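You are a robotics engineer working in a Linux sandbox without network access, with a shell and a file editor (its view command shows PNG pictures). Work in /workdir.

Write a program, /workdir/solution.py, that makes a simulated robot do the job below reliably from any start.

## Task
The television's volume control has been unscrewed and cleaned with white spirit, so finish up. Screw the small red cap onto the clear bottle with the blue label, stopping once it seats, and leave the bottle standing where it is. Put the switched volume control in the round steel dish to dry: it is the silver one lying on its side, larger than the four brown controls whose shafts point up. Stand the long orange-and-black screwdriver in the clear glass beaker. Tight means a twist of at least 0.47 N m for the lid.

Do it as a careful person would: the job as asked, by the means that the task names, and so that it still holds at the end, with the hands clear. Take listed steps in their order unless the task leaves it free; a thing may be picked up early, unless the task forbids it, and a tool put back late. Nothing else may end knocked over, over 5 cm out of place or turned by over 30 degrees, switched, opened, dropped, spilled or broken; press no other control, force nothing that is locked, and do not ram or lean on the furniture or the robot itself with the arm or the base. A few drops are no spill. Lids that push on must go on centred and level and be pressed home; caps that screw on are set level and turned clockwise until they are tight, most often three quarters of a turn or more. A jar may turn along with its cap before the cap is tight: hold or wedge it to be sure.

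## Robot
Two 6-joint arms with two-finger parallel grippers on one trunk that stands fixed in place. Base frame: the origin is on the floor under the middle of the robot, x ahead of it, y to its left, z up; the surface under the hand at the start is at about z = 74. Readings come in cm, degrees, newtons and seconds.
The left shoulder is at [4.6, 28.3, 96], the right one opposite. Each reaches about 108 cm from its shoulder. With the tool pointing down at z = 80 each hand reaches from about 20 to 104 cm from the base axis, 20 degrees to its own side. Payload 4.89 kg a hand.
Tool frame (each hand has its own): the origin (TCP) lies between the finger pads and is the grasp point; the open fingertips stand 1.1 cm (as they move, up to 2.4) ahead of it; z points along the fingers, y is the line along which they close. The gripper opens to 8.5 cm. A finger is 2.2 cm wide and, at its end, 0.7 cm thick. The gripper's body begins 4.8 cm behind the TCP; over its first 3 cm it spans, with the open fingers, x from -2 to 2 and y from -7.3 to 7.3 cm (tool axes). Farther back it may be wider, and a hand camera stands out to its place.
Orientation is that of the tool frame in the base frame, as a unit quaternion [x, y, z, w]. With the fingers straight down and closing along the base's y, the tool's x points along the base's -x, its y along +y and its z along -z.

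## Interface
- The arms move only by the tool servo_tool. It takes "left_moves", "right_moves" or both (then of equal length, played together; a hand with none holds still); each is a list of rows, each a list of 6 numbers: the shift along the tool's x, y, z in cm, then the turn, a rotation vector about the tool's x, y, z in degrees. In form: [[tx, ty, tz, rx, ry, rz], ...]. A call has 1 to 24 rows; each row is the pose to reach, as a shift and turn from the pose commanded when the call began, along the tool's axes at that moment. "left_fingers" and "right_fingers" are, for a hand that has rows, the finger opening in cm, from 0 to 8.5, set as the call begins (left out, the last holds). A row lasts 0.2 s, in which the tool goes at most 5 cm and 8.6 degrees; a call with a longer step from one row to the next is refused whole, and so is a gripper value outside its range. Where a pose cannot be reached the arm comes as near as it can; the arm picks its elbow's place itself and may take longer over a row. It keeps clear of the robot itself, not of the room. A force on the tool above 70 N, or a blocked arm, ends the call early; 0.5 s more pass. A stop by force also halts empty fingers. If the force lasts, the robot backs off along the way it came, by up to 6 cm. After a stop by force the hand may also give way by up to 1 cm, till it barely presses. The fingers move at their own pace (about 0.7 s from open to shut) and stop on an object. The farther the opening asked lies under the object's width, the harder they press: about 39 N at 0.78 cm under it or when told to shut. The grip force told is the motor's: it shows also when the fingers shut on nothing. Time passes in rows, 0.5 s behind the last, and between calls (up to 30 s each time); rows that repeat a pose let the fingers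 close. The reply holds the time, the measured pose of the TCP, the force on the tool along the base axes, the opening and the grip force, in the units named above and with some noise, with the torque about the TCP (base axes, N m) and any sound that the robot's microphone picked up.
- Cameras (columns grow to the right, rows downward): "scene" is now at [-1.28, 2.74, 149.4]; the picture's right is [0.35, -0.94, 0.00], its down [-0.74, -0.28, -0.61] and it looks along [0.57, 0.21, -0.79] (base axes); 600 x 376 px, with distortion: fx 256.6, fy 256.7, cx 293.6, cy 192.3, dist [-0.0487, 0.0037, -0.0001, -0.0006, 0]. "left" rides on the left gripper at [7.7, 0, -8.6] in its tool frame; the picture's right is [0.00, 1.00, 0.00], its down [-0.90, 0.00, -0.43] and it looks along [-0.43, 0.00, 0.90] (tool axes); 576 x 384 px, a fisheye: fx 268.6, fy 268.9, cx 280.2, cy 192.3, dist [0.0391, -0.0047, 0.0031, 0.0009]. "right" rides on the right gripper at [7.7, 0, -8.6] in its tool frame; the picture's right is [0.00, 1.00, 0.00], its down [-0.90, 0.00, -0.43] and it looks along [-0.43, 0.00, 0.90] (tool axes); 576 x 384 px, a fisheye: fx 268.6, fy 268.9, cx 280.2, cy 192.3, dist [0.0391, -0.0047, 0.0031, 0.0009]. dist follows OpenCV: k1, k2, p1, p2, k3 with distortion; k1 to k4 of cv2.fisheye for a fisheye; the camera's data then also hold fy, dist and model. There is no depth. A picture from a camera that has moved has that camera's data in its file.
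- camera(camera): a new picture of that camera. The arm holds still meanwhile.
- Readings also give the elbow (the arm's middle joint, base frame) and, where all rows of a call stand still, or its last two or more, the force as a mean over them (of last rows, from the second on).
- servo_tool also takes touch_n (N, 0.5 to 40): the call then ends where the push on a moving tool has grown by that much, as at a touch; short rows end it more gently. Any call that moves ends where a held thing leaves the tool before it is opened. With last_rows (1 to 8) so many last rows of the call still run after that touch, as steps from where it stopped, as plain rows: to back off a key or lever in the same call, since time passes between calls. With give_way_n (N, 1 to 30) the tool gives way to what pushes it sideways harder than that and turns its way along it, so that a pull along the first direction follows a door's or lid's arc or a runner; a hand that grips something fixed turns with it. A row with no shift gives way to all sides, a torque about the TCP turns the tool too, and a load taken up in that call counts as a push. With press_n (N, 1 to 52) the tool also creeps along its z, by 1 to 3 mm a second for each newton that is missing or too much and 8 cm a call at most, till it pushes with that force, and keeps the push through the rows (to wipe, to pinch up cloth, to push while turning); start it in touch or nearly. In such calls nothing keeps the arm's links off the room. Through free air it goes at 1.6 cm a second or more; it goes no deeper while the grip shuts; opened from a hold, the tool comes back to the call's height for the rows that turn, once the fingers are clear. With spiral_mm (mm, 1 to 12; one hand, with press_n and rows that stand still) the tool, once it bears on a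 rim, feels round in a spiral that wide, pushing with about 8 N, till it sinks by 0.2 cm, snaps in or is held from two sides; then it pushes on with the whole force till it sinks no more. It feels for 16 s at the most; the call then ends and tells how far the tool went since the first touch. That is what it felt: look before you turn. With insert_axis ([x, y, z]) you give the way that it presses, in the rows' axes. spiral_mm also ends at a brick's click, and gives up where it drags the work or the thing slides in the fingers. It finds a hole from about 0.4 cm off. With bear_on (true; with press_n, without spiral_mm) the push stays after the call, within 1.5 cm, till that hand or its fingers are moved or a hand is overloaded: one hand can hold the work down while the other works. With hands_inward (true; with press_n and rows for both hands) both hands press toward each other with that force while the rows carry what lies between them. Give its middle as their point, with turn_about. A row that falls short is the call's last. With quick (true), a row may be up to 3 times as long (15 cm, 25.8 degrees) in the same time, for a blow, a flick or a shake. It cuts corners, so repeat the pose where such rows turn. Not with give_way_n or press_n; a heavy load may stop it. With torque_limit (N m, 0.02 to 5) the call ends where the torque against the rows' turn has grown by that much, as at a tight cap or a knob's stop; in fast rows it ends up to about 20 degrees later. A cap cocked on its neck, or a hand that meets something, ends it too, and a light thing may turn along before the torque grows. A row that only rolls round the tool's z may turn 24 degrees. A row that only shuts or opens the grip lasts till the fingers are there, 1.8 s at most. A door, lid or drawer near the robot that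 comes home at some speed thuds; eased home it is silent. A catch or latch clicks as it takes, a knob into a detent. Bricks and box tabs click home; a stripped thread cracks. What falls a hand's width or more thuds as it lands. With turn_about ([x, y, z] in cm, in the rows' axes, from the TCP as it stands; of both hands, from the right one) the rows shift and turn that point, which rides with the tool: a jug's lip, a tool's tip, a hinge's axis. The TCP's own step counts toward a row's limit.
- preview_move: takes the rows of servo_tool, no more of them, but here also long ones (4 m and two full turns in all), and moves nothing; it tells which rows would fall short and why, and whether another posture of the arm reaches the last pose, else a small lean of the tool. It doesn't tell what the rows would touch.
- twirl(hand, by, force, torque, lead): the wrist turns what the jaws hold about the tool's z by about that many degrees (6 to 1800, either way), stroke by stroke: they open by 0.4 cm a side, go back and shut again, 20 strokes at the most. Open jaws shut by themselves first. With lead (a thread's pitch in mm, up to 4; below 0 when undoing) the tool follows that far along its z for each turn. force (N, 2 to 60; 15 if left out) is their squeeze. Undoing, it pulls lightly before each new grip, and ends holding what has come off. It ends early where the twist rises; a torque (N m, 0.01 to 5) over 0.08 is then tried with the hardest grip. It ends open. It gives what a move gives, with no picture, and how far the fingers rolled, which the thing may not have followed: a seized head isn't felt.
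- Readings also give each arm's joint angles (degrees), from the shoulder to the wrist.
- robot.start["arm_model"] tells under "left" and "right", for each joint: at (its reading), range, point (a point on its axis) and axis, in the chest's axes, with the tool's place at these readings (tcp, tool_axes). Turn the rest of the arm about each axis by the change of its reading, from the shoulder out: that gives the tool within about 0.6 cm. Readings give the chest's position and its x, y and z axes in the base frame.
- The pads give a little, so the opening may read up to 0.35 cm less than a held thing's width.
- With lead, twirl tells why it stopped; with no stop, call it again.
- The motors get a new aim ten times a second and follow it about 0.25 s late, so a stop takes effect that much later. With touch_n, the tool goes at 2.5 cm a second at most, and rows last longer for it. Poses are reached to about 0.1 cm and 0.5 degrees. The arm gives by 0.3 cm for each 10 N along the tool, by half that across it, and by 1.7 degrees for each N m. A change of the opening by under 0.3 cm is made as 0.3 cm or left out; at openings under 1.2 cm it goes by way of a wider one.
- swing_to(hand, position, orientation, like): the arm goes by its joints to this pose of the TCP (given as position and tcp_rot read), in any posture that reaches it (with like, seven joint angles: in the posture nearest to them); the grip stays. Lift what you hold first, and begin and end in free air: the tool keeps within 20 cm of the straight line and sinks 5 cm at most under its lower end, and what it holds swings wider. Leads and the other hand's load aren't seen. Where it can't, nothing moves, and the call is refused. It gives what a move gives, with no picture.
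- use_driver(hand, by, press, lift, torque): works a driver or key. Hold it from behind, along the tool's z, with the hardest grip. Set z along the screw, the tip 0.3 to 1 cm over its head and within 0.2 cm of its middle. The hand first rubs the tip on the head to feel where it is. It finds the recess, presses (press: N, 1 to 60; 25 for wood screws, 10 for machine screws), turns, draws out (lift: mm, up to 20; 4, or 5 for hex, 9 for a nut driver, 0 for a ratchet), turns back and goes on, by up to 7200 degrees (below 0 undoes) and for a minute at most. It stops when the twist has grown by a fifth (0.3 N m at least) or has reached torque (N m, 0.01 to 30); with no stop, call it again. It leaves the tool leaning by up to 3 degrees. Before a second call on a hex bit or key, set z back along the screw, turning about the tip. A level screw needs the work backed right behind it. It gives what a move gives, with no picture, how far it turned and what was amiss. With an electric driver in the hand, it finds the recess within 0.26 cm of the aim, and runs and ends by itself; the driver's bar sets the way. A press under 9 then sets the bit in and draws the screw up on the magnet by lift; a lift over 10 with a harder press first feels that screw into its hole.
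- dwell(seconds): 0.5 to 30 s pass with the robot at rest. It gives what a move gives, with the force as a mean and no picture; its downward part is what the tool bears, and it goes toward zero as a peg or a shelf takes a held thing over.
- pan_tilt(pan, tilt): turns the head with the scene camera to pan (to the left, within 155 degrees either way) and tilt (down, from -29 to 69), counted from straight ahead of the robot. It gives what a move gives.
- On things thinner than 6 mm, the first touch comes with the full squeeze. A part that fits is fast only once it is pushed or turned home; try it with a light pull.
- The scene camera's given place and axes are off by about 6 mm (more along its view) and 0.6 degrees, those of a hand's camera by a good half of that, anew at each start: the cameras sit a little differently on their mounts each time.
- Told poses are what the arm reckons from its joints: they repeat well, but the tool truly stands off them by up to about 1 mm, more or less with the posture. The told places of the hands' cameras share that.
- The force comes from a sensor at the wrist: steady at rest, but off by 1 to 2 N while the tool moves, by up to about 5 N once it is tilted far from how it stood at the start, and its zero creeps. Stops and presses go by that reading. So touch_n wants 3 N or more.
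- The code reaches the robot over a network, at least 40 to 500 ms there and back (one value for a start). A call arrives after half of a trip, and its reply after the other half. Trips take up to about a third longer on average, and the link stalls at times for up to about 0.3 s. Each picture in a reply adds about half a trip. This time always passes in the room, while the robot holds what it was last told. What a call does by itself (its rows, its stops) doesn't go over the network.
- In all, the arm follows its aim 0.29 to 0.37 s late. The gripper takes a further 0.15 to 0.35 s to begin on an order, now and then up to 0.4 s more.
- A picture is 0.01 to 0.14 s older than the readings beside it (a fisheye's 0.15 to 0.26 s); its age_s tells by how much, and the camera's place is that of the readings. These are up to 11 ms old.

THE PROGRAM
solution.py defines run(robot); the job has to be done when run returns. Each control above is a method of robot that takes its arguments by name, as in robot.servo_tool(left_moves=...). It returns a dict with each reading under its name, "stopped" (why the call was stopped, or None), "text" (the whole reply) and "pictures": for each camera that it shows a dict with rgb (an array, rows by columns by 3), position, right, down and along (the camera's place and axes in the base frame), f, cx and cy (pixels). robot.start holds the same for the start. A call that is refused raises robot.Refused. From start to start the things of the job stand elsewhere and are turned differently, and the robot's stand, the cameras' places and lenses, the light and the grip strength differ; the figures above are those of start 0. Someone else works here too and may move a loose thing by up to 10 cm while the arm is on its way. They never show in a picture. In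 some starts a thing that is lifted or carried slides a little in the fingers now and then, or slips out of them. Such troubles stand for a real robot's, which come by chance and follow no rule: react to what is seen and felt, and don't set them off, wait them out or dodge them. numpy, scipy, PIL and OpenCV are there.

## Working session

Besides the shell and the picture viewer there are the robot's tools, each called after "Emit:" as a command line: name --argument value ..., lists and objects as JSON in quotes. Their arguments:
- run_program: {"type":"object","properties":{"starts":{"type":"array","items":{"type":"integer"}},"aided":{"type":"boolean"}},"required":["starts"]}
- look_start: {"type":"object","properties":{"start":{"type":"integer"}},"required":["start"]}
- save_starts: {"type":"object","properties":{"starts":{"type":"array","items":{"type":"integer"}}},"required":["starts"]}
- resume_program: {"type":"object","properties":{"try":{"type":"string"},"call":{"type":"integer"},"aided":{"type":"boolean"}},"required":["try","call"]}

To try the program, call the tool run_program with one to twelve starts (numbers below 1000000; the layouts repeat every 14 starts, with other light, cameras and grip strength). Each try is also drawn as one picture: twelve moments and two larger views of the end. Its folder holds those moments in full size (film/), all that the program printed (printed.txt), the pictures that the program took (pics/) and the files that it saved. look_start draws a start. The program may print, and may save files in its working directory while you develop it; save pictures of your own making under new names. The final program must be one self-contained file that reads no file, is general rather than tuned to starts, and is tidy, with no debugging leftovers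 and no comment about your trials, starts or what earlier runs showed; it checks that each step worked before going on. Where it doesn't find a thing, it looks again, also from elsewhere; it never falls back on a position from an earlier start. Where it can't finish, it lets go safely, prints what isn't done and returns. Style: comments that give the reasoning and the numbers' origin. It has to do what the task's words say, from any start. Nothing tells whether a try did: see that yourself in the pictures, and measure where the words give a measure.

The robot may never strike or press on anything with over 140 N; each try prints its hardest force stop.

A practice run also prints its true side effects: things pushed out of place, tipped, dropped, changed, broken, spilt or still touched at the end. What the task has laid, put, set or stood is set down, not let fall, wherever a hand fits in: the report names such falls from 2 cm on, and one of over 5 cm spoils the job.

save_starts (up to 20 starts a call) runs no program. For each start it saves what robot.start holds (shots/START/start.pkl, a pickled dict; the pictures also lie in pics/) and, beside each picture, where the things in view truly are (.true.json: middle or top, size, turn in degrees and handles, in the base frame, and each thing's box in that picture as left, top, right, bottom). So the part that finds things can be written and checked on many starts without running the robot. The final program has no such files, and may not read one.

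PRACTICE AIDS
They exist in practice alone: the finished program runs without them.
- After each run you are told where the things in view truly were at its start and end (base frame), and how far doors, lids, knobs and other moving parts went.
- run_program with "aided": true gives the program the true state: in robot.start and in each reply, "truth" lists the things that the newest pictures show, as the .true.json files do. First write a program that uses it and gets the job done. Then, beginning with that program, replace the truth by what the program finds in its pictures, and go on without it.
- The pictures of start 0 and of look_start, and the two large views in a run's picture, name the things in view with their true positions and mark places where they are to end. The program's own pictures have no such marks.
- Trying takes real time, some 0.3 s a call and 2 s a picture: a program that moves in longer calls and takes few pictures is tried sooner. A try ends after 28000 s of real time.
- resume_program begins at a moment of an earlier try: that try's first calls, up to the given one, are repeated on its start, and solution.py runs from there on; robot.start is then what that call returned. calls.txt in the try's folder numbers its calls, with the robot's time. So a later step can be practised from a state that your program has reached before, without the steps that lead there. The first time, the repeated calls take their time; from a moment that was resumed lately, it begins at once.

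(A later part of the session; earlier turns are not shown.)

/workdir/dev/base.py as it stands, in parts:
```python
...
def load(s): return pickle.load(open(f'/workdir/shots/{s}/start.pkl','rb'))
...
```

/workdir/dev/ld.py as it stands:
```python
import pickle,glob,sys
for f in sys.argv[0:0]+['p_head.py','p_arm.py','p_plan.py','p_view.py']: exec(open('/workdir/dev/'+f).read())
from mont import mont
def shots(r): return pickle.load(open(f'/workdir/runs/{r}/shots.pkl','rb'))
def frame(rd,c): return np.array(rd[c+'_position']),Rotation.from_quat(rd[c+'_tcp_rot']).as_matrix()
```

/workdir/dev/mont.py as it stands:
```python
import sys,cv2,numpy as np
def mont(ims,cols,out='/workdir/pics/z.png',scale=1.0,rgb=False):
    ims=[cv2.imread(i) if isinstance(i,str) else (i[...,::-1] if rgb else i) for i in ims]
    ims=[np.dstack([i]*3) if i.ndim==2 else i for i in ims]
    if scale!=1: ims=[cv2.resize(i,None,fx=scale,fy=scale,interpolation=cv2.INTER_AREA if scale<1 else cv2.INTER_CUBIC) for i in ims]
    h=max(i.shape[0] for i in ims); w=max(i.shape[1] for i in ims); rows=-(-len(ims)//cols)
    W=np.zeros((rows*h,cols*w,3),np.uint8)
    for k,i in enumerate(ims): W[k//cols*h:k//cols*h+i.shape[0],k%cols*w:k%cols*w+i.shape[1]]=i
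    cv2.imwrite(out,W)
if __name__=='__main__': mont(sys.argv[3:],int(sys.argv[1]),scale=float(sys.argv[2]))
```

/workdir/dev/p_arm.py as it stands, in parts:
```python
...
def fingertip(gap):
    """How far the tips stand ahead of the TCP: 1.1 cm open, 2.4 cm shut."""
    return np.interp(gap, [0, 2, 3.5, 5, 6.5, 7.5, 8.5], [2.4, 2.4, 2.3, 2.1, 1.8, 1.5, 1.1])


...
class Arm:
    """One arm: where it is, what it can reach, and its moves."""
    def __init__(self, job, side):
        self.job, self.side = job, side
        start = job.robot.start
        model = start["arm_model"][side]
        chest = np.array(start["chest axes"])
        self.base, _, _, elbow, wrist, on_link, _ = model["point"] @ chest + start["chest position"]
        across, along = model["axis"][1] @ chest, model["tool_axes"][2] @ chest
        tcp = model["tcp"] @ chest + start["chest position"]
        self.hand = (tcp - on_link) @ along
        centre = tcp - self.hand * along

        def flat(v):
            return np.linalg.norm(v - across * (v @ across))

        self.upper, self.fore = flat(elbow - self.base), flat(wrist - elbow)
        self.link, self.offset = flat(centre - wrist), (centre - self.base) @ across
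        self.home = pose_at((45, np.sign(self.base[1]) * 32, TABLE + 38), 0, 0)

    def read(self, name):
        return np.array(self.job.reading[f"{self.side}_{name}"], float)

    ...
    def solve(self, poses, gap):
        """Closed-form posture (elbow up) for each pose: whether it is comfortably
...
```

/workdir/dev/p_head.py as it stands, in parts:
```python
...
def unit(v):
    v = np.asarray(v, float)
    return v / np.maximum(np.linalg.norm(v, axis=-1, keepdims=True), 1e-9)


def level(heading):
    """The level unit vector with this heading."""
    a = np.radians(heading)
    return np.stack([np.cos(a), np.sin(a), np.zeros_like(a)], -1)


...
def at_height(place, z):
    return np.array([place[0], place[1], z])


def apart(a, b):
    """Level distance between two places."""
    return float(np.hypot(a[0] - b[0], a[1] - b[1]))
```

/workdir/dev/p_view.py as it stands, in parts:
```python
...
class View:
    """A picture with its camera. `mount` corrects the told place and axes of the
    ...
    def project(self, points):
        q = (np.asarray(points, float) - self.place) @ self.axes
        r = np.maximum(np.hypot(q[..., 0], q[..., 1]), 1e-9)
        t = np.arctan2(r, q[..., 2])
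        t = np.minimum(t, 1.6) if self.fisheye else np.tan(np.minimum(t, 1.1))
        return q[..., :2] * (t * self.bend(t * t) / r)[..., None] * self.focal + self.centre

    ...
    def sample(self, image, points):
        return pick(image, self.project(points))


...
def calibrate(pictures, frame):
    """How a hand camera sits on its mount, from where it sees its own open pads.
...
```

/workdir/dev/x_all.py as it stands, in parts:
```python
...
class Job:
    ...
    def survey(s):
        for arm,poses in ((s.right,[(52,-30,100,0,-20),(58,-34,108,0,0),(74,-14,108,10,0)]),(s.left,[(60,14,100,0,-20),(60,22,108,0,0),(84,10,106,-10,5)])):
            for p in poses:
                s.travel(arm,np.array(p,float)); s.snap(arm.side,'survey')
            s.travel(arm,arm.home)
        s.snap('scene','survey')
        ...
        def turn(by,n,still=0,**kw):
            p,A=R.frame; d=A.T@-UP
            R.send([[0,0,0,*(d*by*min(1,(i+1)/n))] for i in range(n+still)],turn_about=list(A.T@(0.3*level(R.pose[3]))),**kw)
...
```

View /workdir/pics/z.png

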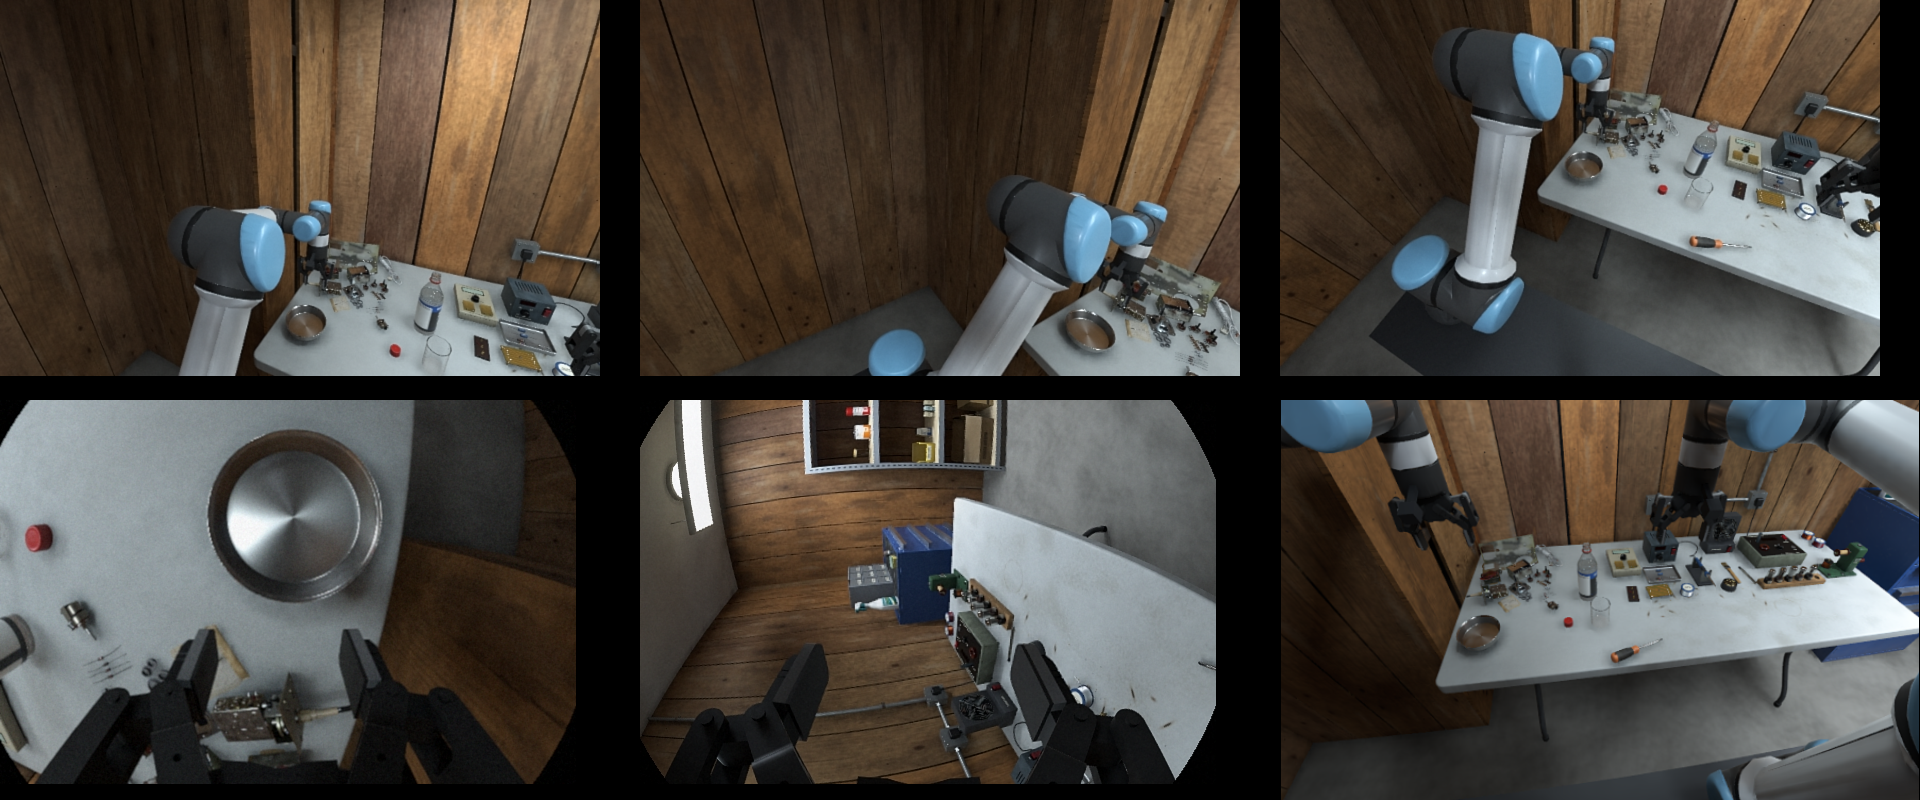

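```bash
cd /workdir/dev; cat > t12.py <<'E'
exec(open('ld.py').read())
ims=[]
def grid(x0,x1,y0,y1,z,step):
    X,Y=np.meshgrid(np.arange(x1,x0,-step),np.arange(y1,y0,-step),indexing='ij'); return np.stack([X,Y,np.full_like(X,z)],-1)
for n in (21,14,15,17,23,30):
    S=shots(f'010_start{n}'); P=[s for s in S if s[0]=='survey' and s[1]=='left']
    for k,z in ((1,0),(1,74),(3,74)):
        v=View(P[k][2]); G=grid(30,130,20,110,z,0.33); im=np.clip(v.sample(v.rgb,G)**0.6*230,0,255).astype(np.uint8)
        for x in range(40,130,10): r=int((130-x)/0.33); im[r,::3]=(0,255,255); cv2.putText(im,str(x),(0,r),0,0.35,(255,255,0))
        for y in range(30,110,10): c=int((110-y)/0.33); im[::3,c]=(0,255,255); cv2.putText(im,str(y),(c,10),0,0.35,(255,255,0))
        ims.append(im)
mont(ims,6,rgb=True)
E
python3 t12.py
```

```text
(no output)
```

View /workdir/pics/z.png

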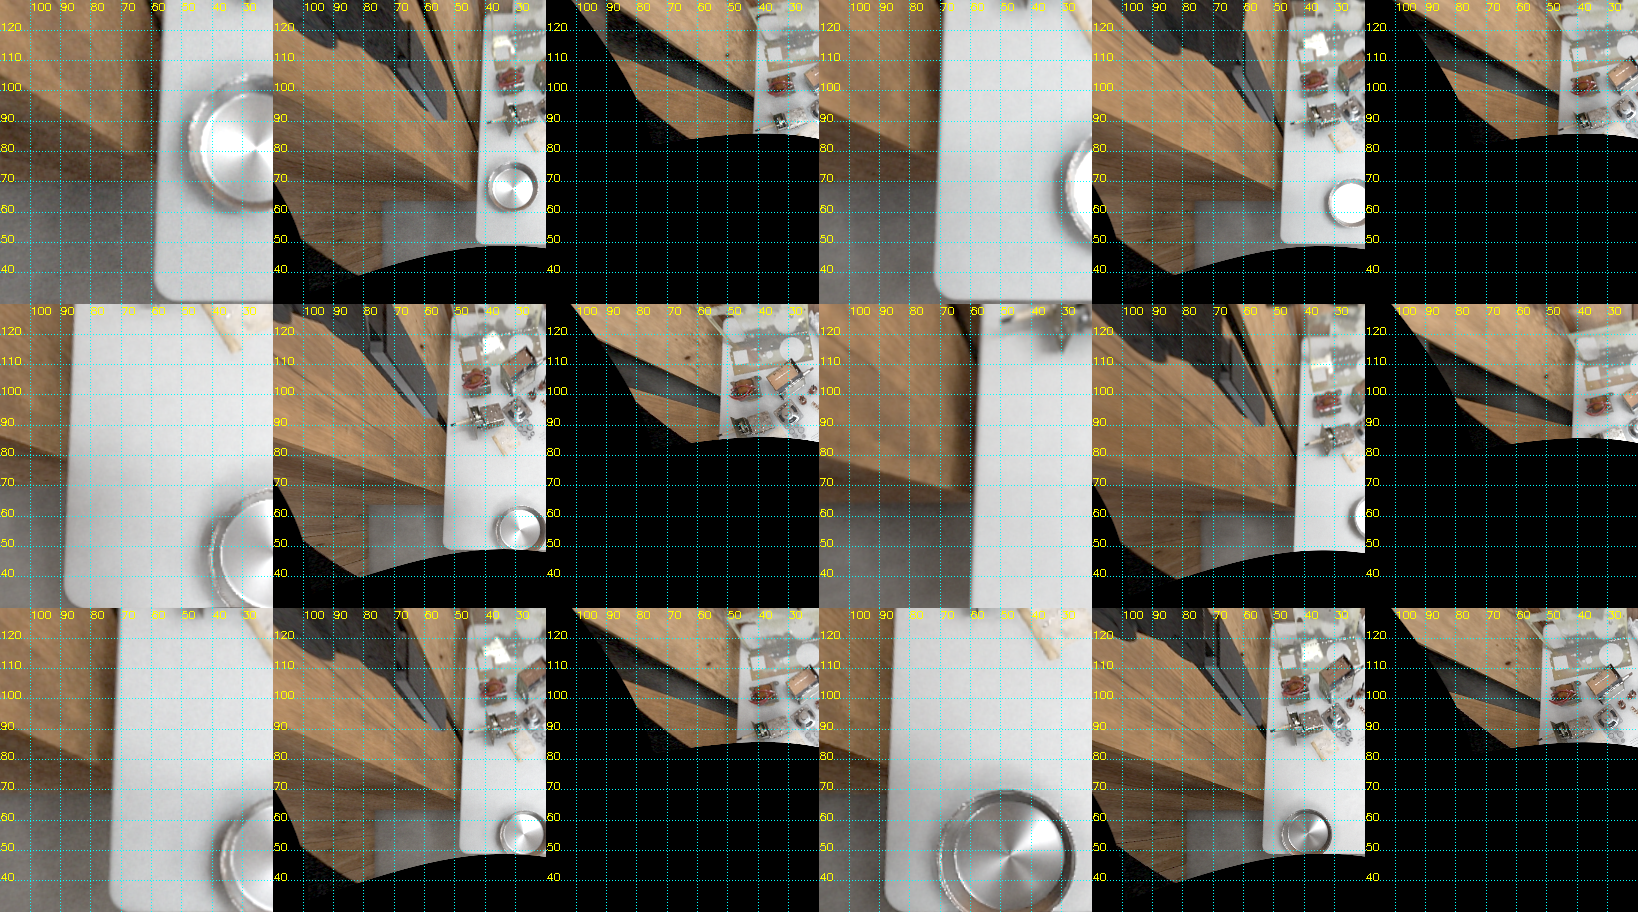

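```bash
cd /workdir/dev; cat > t12.py <<'E'
exec(open('ld.py').read())
import json
S=shots('010_start21'); P=[s for s in S if s[0]=='dish'][0]
class J: pass
j=J(); j.robot=J(); j.robot.start=S[0][3]; j.reading=P[3]; L=Arm(j,'left'); print(L.base,L.offset,L.upper,L.fore,L.link,L.hand)
g,b,r=L.solve(L.pose,6); print(np.round(np.c_[b[0],r][-11:],1))
ims=[]
for n in ('030','034'):
    p=json.load(open(f'../runs/011_start21/pics/{n}_scene.json')); p['rgb']=cv2.imread(f'../runs/011_start21/pics/{n}_scene.png')[...,::-1]
    v=View(p); im=cv2.resize((255*(p['rgb']/255)**0.6).astype(np.uint8),None,fx=2.5,fy=2.5,interpolation=cv2.INTER_CUBIC)
    for c,rr in zip(b[0],r):
        if rr>2: cv2.circle(im,tuple(int(t) for t in v.project(c)*2.5),int(2.5*256*rr/np.linalg.norm(c-v.place)),(0,255,0),1)
    for y in (44,47,50):
        U=v.project(np.array([(70,y,z) for z in range(0,190,4)]))*2.5
        for u in U: cv2.circle(im,tuple(int(t) for t in u),1,(255,255,0),-1)
    ims.append(im[:,250:1050])
mont(ims,2,rgb=True)
E
python3 t12.py
```

```text
[ 6.0084 42.0088 96.01  ] -13.397939571032612 42.497995886691285 39.20156603193259 9.998562840713348 24.197219000288772
[[ 73.   30.6 115.7   4.6]
 [ 68.1  30.5 116.6   4.6]
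 [ 66.6  30.5 116.8   4.6]
 [ 67.9  37.2 116.6   4.8]
 [ 67.7  43.9 116.6   4.8]
 [ 62.2  43.7 118.6   5. ]
 [ 56.   43.5 121.    5. ]
 [ 49.7  43.3 123.3   5. ]
 [ 43.5  43.2 125.7   5. ]
 [ 37.2  43.  128.    5. ]
 [ 31.   42.8 130.4   5. ]]
```

View /workdir/pics/z.png

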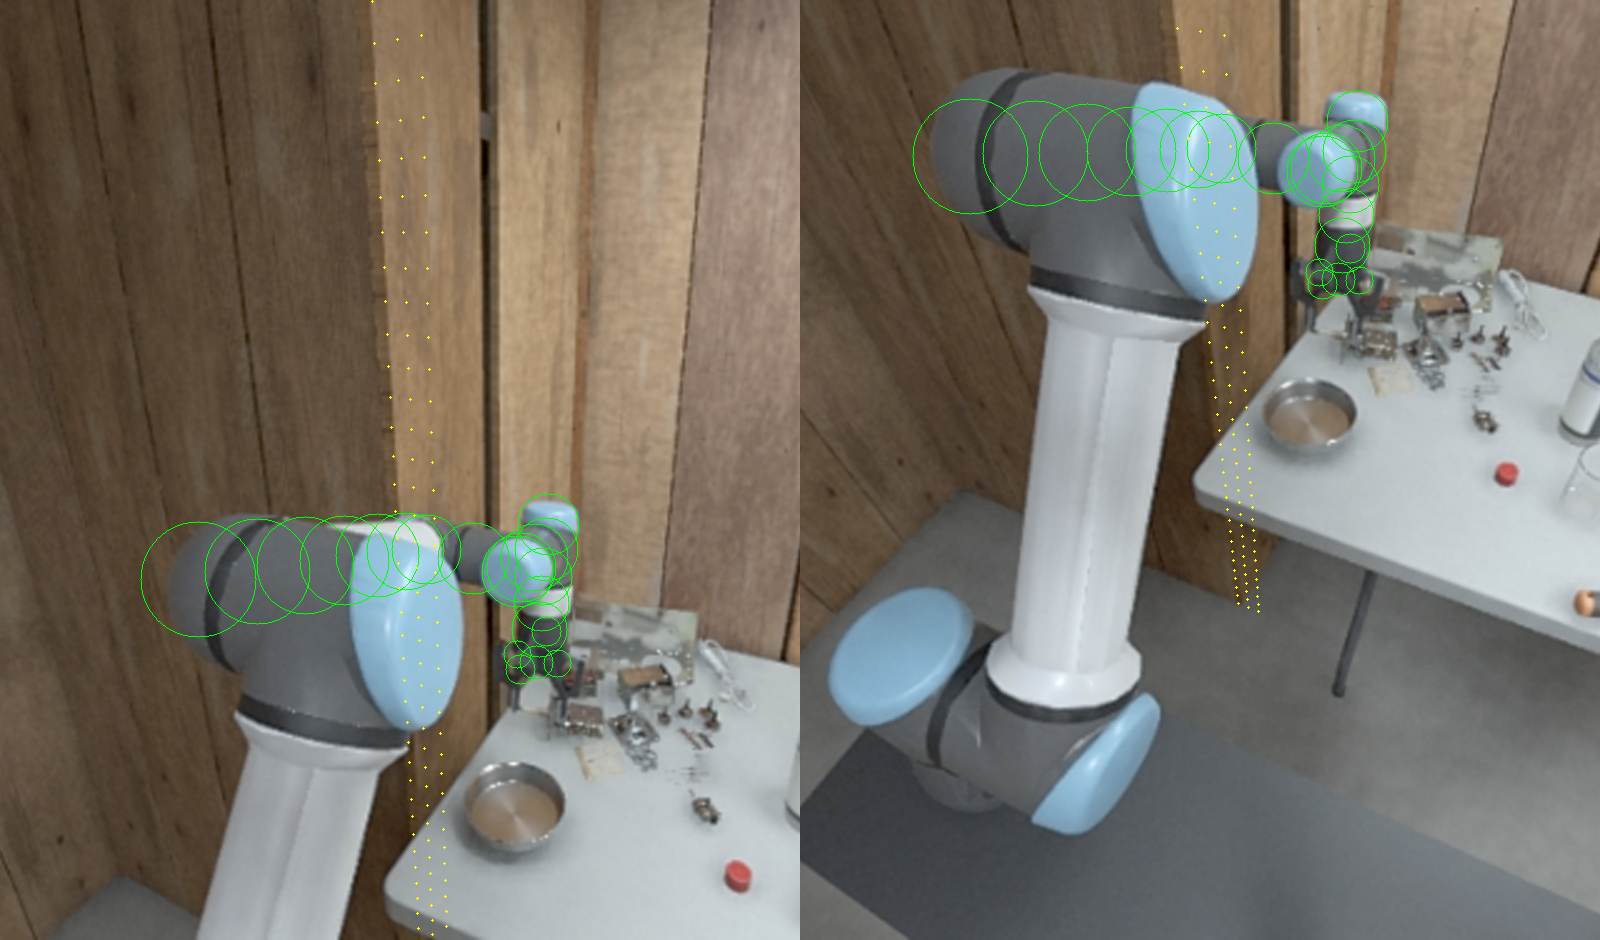

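```bash
cd /workdir/dev
cat >> ld.py <<'E'
import os
RUNS=sorted(os.path.basename(os.path.dirname(p)) for p in glob.glob('/workdir/runs/0[01]*/shots.pkl') if p.split('/')[-2][:3] in('006','007','010'))
def mounts(r,S):
    f=f'/workdir/runs/{r}/mount.pkl'
    if not os.path.exists(f):
        M={'scene':np.zeros(6)}
        for c in ('left','right'):
            P=[s for s in S if s[0]=='survey' and s[1]==c]
            M[c],sh=calibrate([s[2] for s in P],frame(P[-1][3],c))
            if sh<0.9: print('calib',r,c,sh)
        pickle.dump(M,open(f,'wb'))
    return pickle.load(open(f,'rb'))
def views(r):
    S=shots(r); M=mounts(r,S); out=[]
    for s in S:
        v=View(s[2],M[s[1]]); v.tag,v.cam,v.rd,v.T=s[0],s[1],s[3],s[4]; v.gap=s[3].get(s[1]+'_finger_gap',8.5)
        if s[1]!='scene': v.frame=frame(s[3],s[1])
        out.append(v)
    return out
def crop(v,c,half,size=200,im=None):
    u=v.project(np.array(c,float)); h=270*half/np.linalg.norm(v.place-c); k=size/(2*h)
    A=np.array([[k,0,-k*(u[0]-h)],[0,k,-k*(u[1]-h)]])
    return cv2.warpAffine(v.picture['rgb'] if im is None else im,A,(size,size),flags=cv2.INTER_CUBIC),lambda px:np.asarray(px)@A[:,:2].T+A[:,2]
def dots(im,U,col=(0,255,0),r=0):
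    for u in np.reshape(U,(-1,2)): cv2.circle(im,(int(round(u[0])),int(round(u[1]))),r,col,-1)
    return im
E
cat > t12.py <<'E'
exec(open('ld.py').read())
ims=[]
for r in RUNS:
    if r[:3]!='010': continue
    V={v.tag:v for v in views(r)}; T=V['beaker'].T
    ims+=[crop(V['neck'],at_height(T['bottle']['centre'],96.5),3.5)[0],crop(V['control'],T['control']['centre'],5)[0],crop(V['beaker'],at_height(T['beaker']['centre'],82),7)[0],crop(V['cap'],T['cap']['centre'],3.5)[0]]
mont(ims,8,rgb=True)
E
python3 t12.py
```

```text
calib 010_start21 left 0.8478260869565217
calib 010_start26 left 0.8695652173913043
```

View /workdir/pics/z.png

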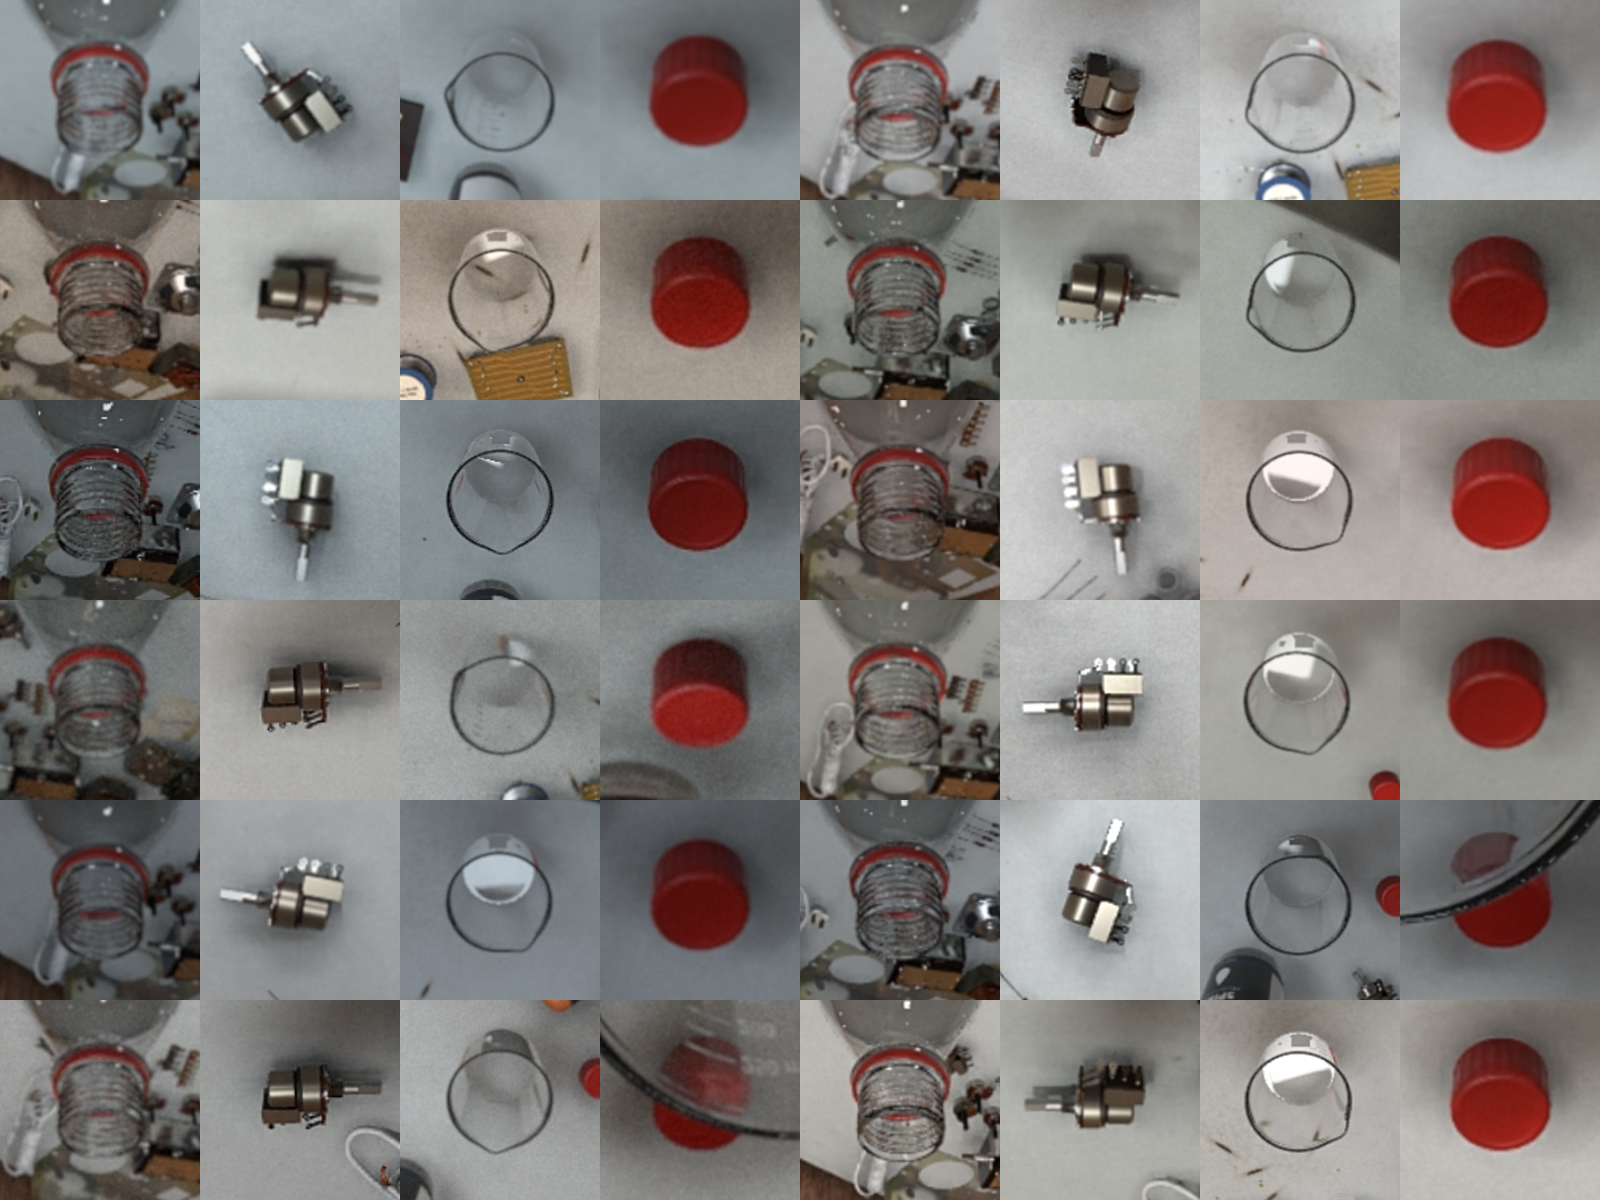

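```bash
cd /workdir/dev; cat > t12.py <<'E'
exec(open('ld.py').read())
A={'control':[],'screwdriver':[]}
for r in RUNS:
    if r[:3]!='010': continue
    for v in views(r):
        if v.tag not in A: continue
        t=v.T[v.tag]; c=np.array(t['centre'] if v.tag=='control' else t['handles'][0]); a,b=level(t['yaw']),level(t['yaw']+90)
        if apart(v.place,c)>2: continue
        if v.tag=='control': U,W=np.meshgrid(np.arange(-3,5,.01),np.arange(3,-3,-.01)); z=0*U+75.2
        else: U,W=np.meshgrid(np.arange(-6,17,.0125),np.arange(2.5,-2.5,-.0125)); z=75.5-U*0.075
        P=c+U[...,None]*a+W[...,None]*b; P[...,2]=z
        A[v.tag].append(v.sample(v.rgb,P))
def fin(im,k,u0,w0):
    im=np.clip(im*190,0,255).astype(np.uint8)
    for u in range(u0,20): 
        x=int((u-u0)*k)
        if x<im.shape[1]: im[::4,x]=(0,255,255); cv2.putText(im,str(u),(x+2,12),0,.45,(255,255,0))
    for w in range(-2,3): y=int((w0-w)*k); im[y,::4]=(0,255,255); cv2.putText(im,str(w),(2,y),0,.45,(255,255,0))
    return im
print({k:len(a) for k,a in A.items()})
top=np.hstack([fin(np.median(A['control'],0),100,-3,3),fin(A['control'][3],100,-3,3),np.zeros((600,240,3),np.uint8)])
cv2.imwrite('../pics/z.png',np.vstack([top,fin(np.median(A['screwdriver'],0),80,-6,2.5)])[...,::-1])
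E
python3 t12.py
```

```text
{'control': 6, 'screwdriver': 11}
```

View /workdir/pics/z.png

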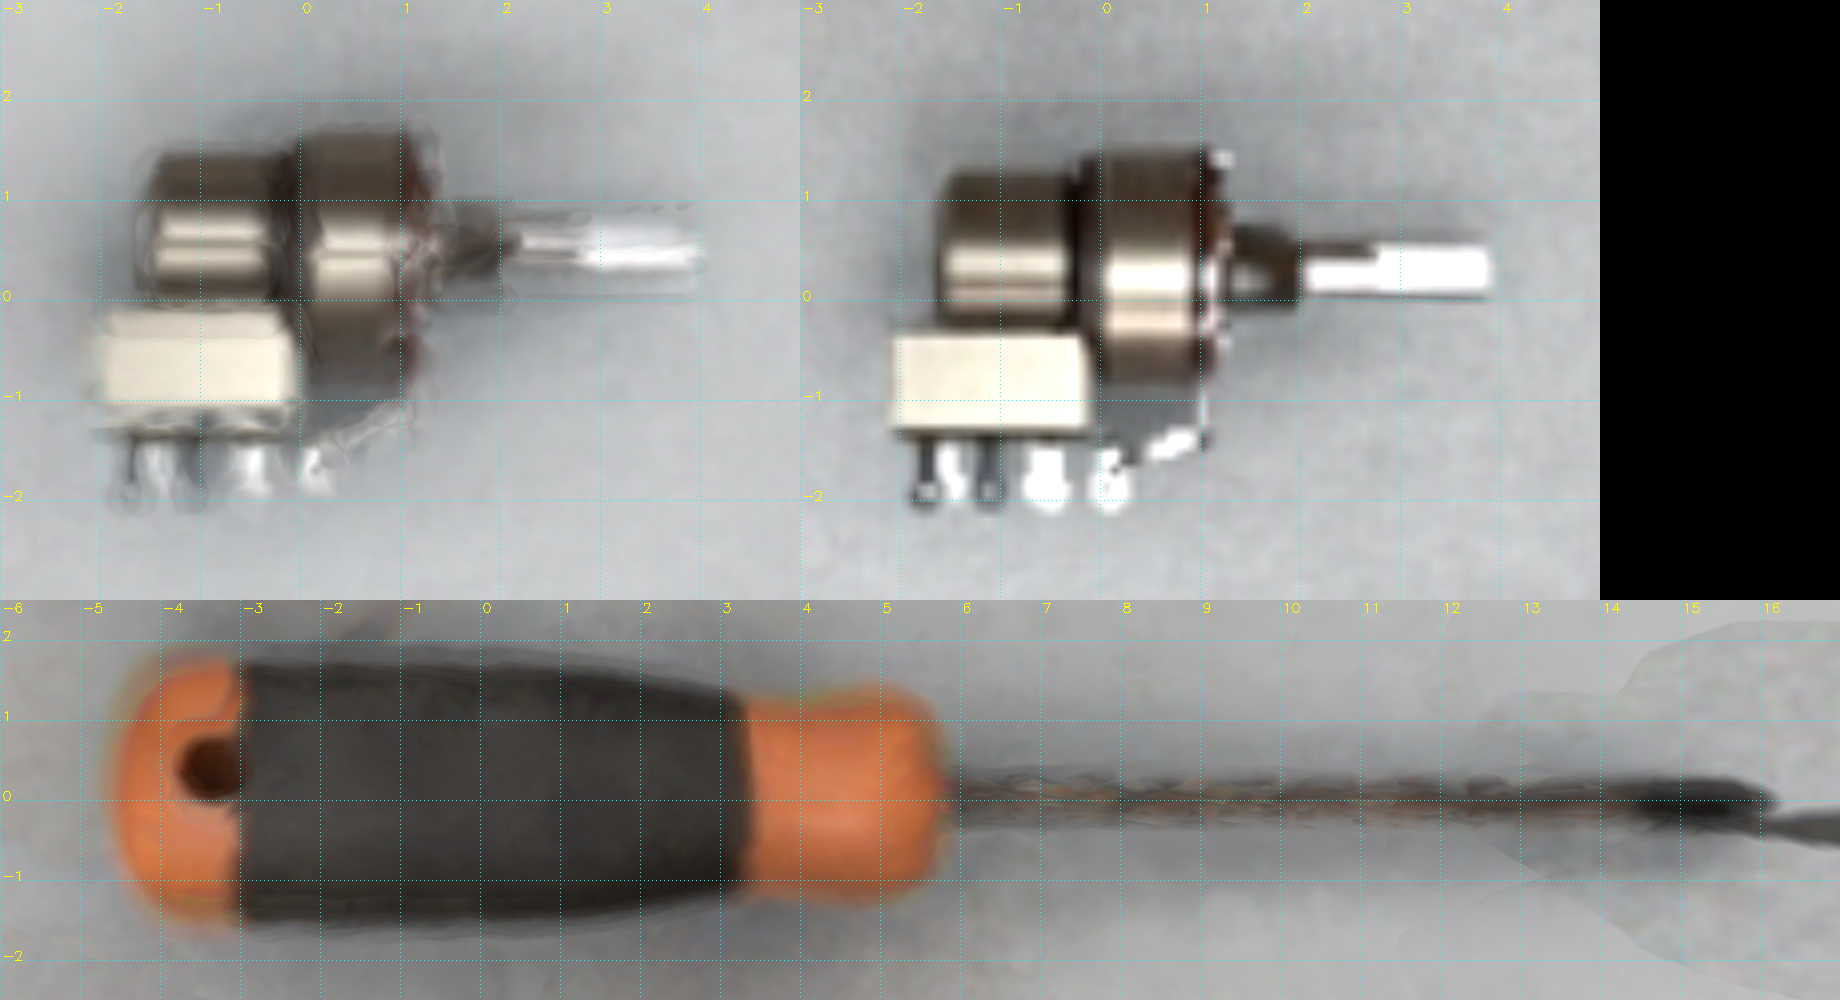

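```bash
cd /workdir/dev; cat > p_view.py <<'E'


# ---------------------------------------------------------------- pictures

class View:
    """A hand camera's picture. `mount` corrects the told place and axes of the
    camera: a shift (cm) and a turn (degrees), both along the camera's own axes."""

    def __init__(self, picture, frame, gap, mount=(0, 0, 0, 0, 0, 0)):
        self.picture, self.frame, self.gap = picture, frame, gap
        told = Rotation.from_matrix(np.array([picture[k] for k in ("right", "down", "along")]).T)
        self.place = np.array(picture["position"]) + told.apply(mount[:3])
        self.axes = (told * Rotation.from_rotvec(mount[3:], degrees=True)).as_matrix()
        self.focal = np.array([picture["f"], picture["fy"]])
        self.centre = np.array([picture["cx"], picture["cy"]])

    def bend(self, angle):
        """The fisheye's radial factor."""
        return np.polyval([*picture_dist(self), 1.0], angle * angle)

    def project(self, points):
        q = (np.asarray(points, float) - self.place) @ self.axes
        r = np.maximum(np.hypot(q[..., 0], q[..., 1]), 1e-9)
        angle = np.minimum(np.arctan2(r, q[..., 2]), 1.6)
        return q[..., :2] * (angle * self.bend(angle) / r)[..., None] * self.focal + self.centre

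    def sample(self, image, points):
        return pick(image, self.project(points))

    def scale(self, place):
        """Pixels per cm at that place."""
        return self.focal[0] / np.linalg.norm(place[:3] - self.place)

    @cached_property
    def seen(self):
        """1 where the picture shows the room, 0 on the hand itself and outside the lens."""
        seen = np.zeros(self.picture["rgb"].shape[:2], np.uint8)
        cv2.circle(seen, np.int32(self.centre), int(1.12 * self.focal[0]), 1, -1)
        seen[:2], seen[-2:], seen[:, :2], seen[:, -2:] = 0, 0, 0, 0
        tip, y = fingertip(self.gap), self.gap / 2
        finger = [(y - 0.05, tip + 0.1), (y + 0.85, tip + 0.1), (y + 1.6, tip - 4.5), (y - 0.05, tip - 4.5)]
        link = [(y + 0.3, tip - 3.4), (y + 2.3, tip - 3.6), (6.0 + 0.2 * self.gap, -6.5), (0.8, -6.5)]
        palm = [(0, -4.7), (3.2, -4.7), (3.2, -7), (0, -7)]
        for corners, width in ((finger, 1.2), (link, 2.0), (palm, 2.1)):
            for side in (1, -1):
                local = np.array([(x, side * v, z) for v, z in corners for x in (-width, width)])
                pixels = self.project(self.frame[0] + local @ self.frame[1].T)
                cv2.fillConvexPoly(seen, cv2.convexHull(np.int32(pixels)), 0)
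        return seen.astype(np.float32)

    @cached_property
    def rgb(self):
        """Colours scaled so that the bench, the largest bright grey area, is about 1."""
        rgb = self.picture["rgb"].astype(np.float32)
        soft = cv2.blur(rgb, (5, 5))[::3, ::3].reshape(-1, 3)
        low, high = soft.min(1), soft.max(1)
        grey = soft[(high - low < 0.3 * high) & (low > 0.6 * np.percentile(low, 97))]
        return rgb / np.maximum(np.median(grey if len(grey) else soft, axis=0), 1).astype(np.float32)

    @cached_property
    def soft(self):
        return cv2.GaussianBlur(self.rgb, (0, 0), 0.8)

    @cached_property
    def light(self):
        return self.soft.mean(2)

    @cached_property
    def redness(self):
        """Grows evenly with the share of pure red in a pixel; about 0 for grey, wood and brass."""
        r, g, b = cv2.split(self.soft)
        return np.minimum(r - g, r - 2 * g + b)

    @cached_property
    def red(self):
        """1 on the cap (redness 0.5 to 0.75 of its red), 0 on orange and wood (up to 0.25)."""
        return ramp(self.redness / (self.soft[..., 0] + 0.15), 0.2, 0.42)

    @cached_property
    def orange(self):
        r, g, b = cv2.split(self.soft)
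        hue = (g - b) / np.maximum(r - b, 0.05)
        return ramp((r - b) / (r + 0.2), 0.33, 0.5) * ramp(hue, 0.08, 0.18) * ramp(hue, 0.6, 0.45)

    @cached_property
    def blue(self):
        r, g, b = cv2.split(self.soft)
        return ramp((b - np.maximum(r, g)) / (b + 0.15), 0.1, 0.3)

    @cached_property
    def edges(self):
        return edge_field(self.rgb)

    @cached_property
    def bare(self):
        """1 on bare bench: grey, smooth, and part of a large such area."""
        smooth = cv2.GaussianBlur(np.log(self.light + 0.1), (0, 0), 0.8)
        steep = np.hypot(*np.gradient(smooth)) > 0.03
        grey = np.ptp(self.soft, axis=2) < 0.22 * self.light
        plain = ndimage.binary_opening(grey & ~steep & (self.light > 0.55) & (self.seen > 0), iterations=1)
        labels, _ = ndimage.label(plain)
        return (plain & (np.bincount(labels.ravel()) > 2500)[labels]).astype(np.float32)


def ramp(value, zero, one):
    return np.clip((value - zero) / (one - zero), 0, 1)


def pick(image, pixels):
    """The image's values at these pixels (any shape), 0 outside it."""
    flat = pixels.reshape(-1, 2).astype(np.float32)
    if not len(flat):
        return np.zeros(pixels.shape[:-1] + image.shape[2:])
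    rows = np.resize(flat, (-(-len(flat) // 1024), 1024, 2))
    got = cv2.remap(np.asarray(image, np.float32), rows, None, cv2.INTER_LINEAR)
    return got.reshape(-1, *image.shape[2:])[:len(flat)].reshape(pixels.shape[:-1] + image.shape[2:])


def doubled(normals):
    """Directions with their angle doubled, so that opposite ones are the same."""
    x, y = normals[..., 0], normals[..., 1]
    return np.stack([x * x - y * y, 2 * x * y], -1)


def edge_field(rgb):
    """At each pixel the doubled direction across the edge there; its length is 1 on
    a clear edge and near 0 on noise and soft shadows (under 3 % a pixel)."""
    smooth = cv2.GaussianBlur(np.log(rgb + 0.15), (0, 0), 1.0)
    slope = np.stack(np.gradient(smooth, axis=(1, 0)), -1)
    return doubled(slope).mean(2) / ((slope ** 2).sum(3).mean(2)[..., None] + 0.03 ** 2)


def find_edges(image, pixels, normals, reach):
    """For each pixel the offset along its normal to the sharpest change of colour
    (in a grey image: the sharpest rise) within reach, and how sharp that is."""
    offsets = np.arange(-reach - 1, reach + 1.01, 0.25)
    profile = pick(image, pixels[:, None] + offsets[:, None] * normals[:, None])
    slope = ndimage.gaussian_filter1d(profile, 3.0, axis=1, order=1, mode="nearest")[:, 4:-4] * 4
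    sharp = np.linalg.norm(slope, axis=2) if slope.ndim == 3 else np.maximum(slope, 0)
    peak = sharp.max(1, keepdims=True)
    near = np.abs(np.arange(sharp.shape[1]) - sharp.argmax(1)[:, None]) <= 5
    weight = np.maximum(sharp - 0.7 * peak, 0) * near + 1e-9
    return (weight * offsets[4:-4]).sum(1) / weight.sum(1), peak[:, 0]


def fit_edges(model, guess, spread, reaches, faint):
    """Moves a model's outline onto the edges of pictures, searching within each
    reach (pixels) in turn. model(values) gives for each picture its image, the outline's
    outward normals and a function from values to its pixels. `spread` says how far each
    value may be from the guess; edges below `faint` are ignored. Gives the values and
    the share of the outline that then lies on an edge."""
    guess = values = np.array(guess, float)
    spread = np.array(spread, float)
    free = np.eye(len(guess))[spread > 0] * spread
    for reach in reaches:
        marks, weights = [], []
        for image, normals, locate in model(values):
            if len(normals):
                offset, sharp = find_edges(image, locate(values), normals, reach)
                marks.append((locate, locate(values) + offset[:, None] * normals, normals))
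                weights.append(ramp(sharp, faint, 2 * faint))
        if not marks:
            return guess, 0.0
        weight, done = np.concatenate(weights), (values - guess)[spread > 0] / spread[spread > 0]

        def misfit(step):
            return np.concatenate([((locate(values + step @ free) - target) * normals).sum(1)
                                   for locate, target, normals in marks])

        step = least_squares(lambda s: np.append(misfit(s) * weight, 0.3 * (done + s)), 0 * done,
                             loss="soft_l1", f_scale=0.2 + 0.08 * reach, max_nfev=20, ftol=1e-4).x
        share = float(np.mean((np.abs(misfit(step)) < 1.0) & (weight > 0)))
        values = values + step @ free
    return values, share


def calibrate(views):
    """How a hand camera sits on its mount, from where it sees its own open pads."""
    # The four edges of each pad that stand out (tool frame, measured in the pictures),
    # and for each point a second one a little farther along its edge.
    edges = [((1.1, 5.0, 0.3), (1.1, 5.0, 0.85), 4), ((1.1, 4.85, 1.01), (1.1, 4.45, 1.01), 3),
             ((0.7, 4.255, 1.11), (-0.7, 4.255, 1.11), 8), ((-1.19, 4.38, 0.5), (-1.19, 4.38, -2.0), 8)]
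    local = np.array([[(a + u * np.subtract(b, a)) * (1, s, 1) for u in (t, t + 0.01 * s)]
                      for s in (1, -1) for a, b, n in edges for t in np.linspace(0, 1, n)])
    last = views[-1]
    points = last.frame[0] + local @ last.frame[1].T
    # The pads stay put while the background changes: the brightest of all shows them best.
    image = np.minimum(np.max([view.rgb.mean(2) for view in views], axis=0), 1.0)

    def project(mount):
        return View(last.picture, last.frame, last.gap, mount).project(points)

    way = unit(np.diff(project(np.zeros(6)), axis=1)[:, 0])
    normals = np.stack([-way[:, 1], way[:, 0]], -1)

    def contrast(mount):
        pixels = project(mount)[:, 0]
        return np.mean(pick(image, pixels + 2.5 * normals) - pick(image, pixels - 2.5 * normals))

    steps = np.arange(-0.75, 0.76, 0.15)
    rough = max(((x, y, 1.6 * z, 0, 0, 0) for x in steps for y in steps for z in steps), key=contrast)
    # So near the camera a small pan or tilt looks like a shift, and is taken up as one.
    return fit_edges(lambda _: [(image, normals, lambda mount: project(mount)[:, 0])],
                     rough, (0.3, 0.3, 0.3, 0, 0, 0.3), (5, 3, 2), 0.05)
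E
sed -i 's/\[\*picture_dist(self), 1.0\]/[*self.picture["dist"][::-1], 1.0]/' p_view.py
cat > ld.py <<'E'
import pickle,glob,sys,os,time
for f in ['p_head.py','p_arm.py','p_plan.py','p_view.py','p_find.py']:
    if os.path.exists('/workdir/dev/'+f): exec(compile(open('/workdir/dev/'+f).read(),f,'exec'))
from mont import mont
np.set_printoptions(suppress=True,precision=2,linewidth=200)
def shots(r): return pickle.load(open(f'/workdir/runs/{r}/shots.pkl','rb'))
def frame(rd,c): return np.array(rd[c+'_position']),Rotation.from_quat(rd[c+'_tcp_rot']).as_matrix()
RUNS=sorted(os.path.basename(os.path.dirname(p)) for p in glob.glob('/workdir/runs/0[01]*/shots.pkl') if p.split('/')[-2][:3] in('006','007','010'))
def mk(s,m=np.zeros(6)):
    v=View(s[2],frame(s[3],s[1]),s[3][s[1]+'_finger_gap'],m); v.tag,v.cam,v.rd,v.T=s[0],s[1],s[3],s[4]; return v
def mounts(r,S):
    f=f'/workdir/runs/{r}/mount.pkl'
    if not os.path.exists(f):
        M={}
        for c in ('left','right'):
            M[c],sh=calibrate([mk(s) for s in S if s[0]=='survey' and s[1]==c][:4])
            if sh<0.9: print('calib',r,c,sh)
        pickle.dump(M,open(f,'wb'))
    return pickle.load(open(f,'rb'))
def views(r):
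    S=shots(r); M=mounts(r,S)
    return [mk(s,M[s[1]]) for s in S if s[1]!='scene']
def crop(v,c,half,size=200,im=None):
    u=v.project(np.array(c,float)[:3]); h=270*half/np.linalg.norm(v.place-c[:3]); k=size/(2*h)
    A=np.array([[k,0,-k*(u[0]-h)],[0,k,-k*(u[1]-h)]])
    return cv2.warpAffine(v.picture['rgb'] if im is None else im,A,(size,size),flags=cv2.INTER_CUBIC),lambda px:np.asarray(px)@A[:,:2].T+A[:,2]
def dots(im,U,col=(0,255,0),r=0):
    for u in np.reshape(U,(-1,2)): cv2.circle(im,(int(round(u[0])),int(round(u[1]))),r,col,-1)
    return im
def u8(a,k=255): return np.clip(a*k,0,255).astype(np.uint8)
E
rm ../runs/*/mount.pkl
cat > t12.py <<'E'
exec(open('ld.py').read())
for r in RUNS: mounts(r,shots(r))
ims=[]
for r,i in (('010_start17',5),('010_start24',8),('007_start5',15),('006_start2',7)):
    v=views(r)[i]
    a=u8(v.rgb,170); a[v.seen==0,2]+=80
    ims+=[a,u8(np.dstack([v.red,v.orange,v.blue])),u8(v.bare)]
mont(ims,3,rgb=True,scale=0.9)
E
time python3 t12.py
```

```text
calib 010_start21 left 0.8478260869565217
calib 010_start26 left 0.8695652173913043
real	0m14.659s
user	0m14.160s
sys	0m0.548s
```

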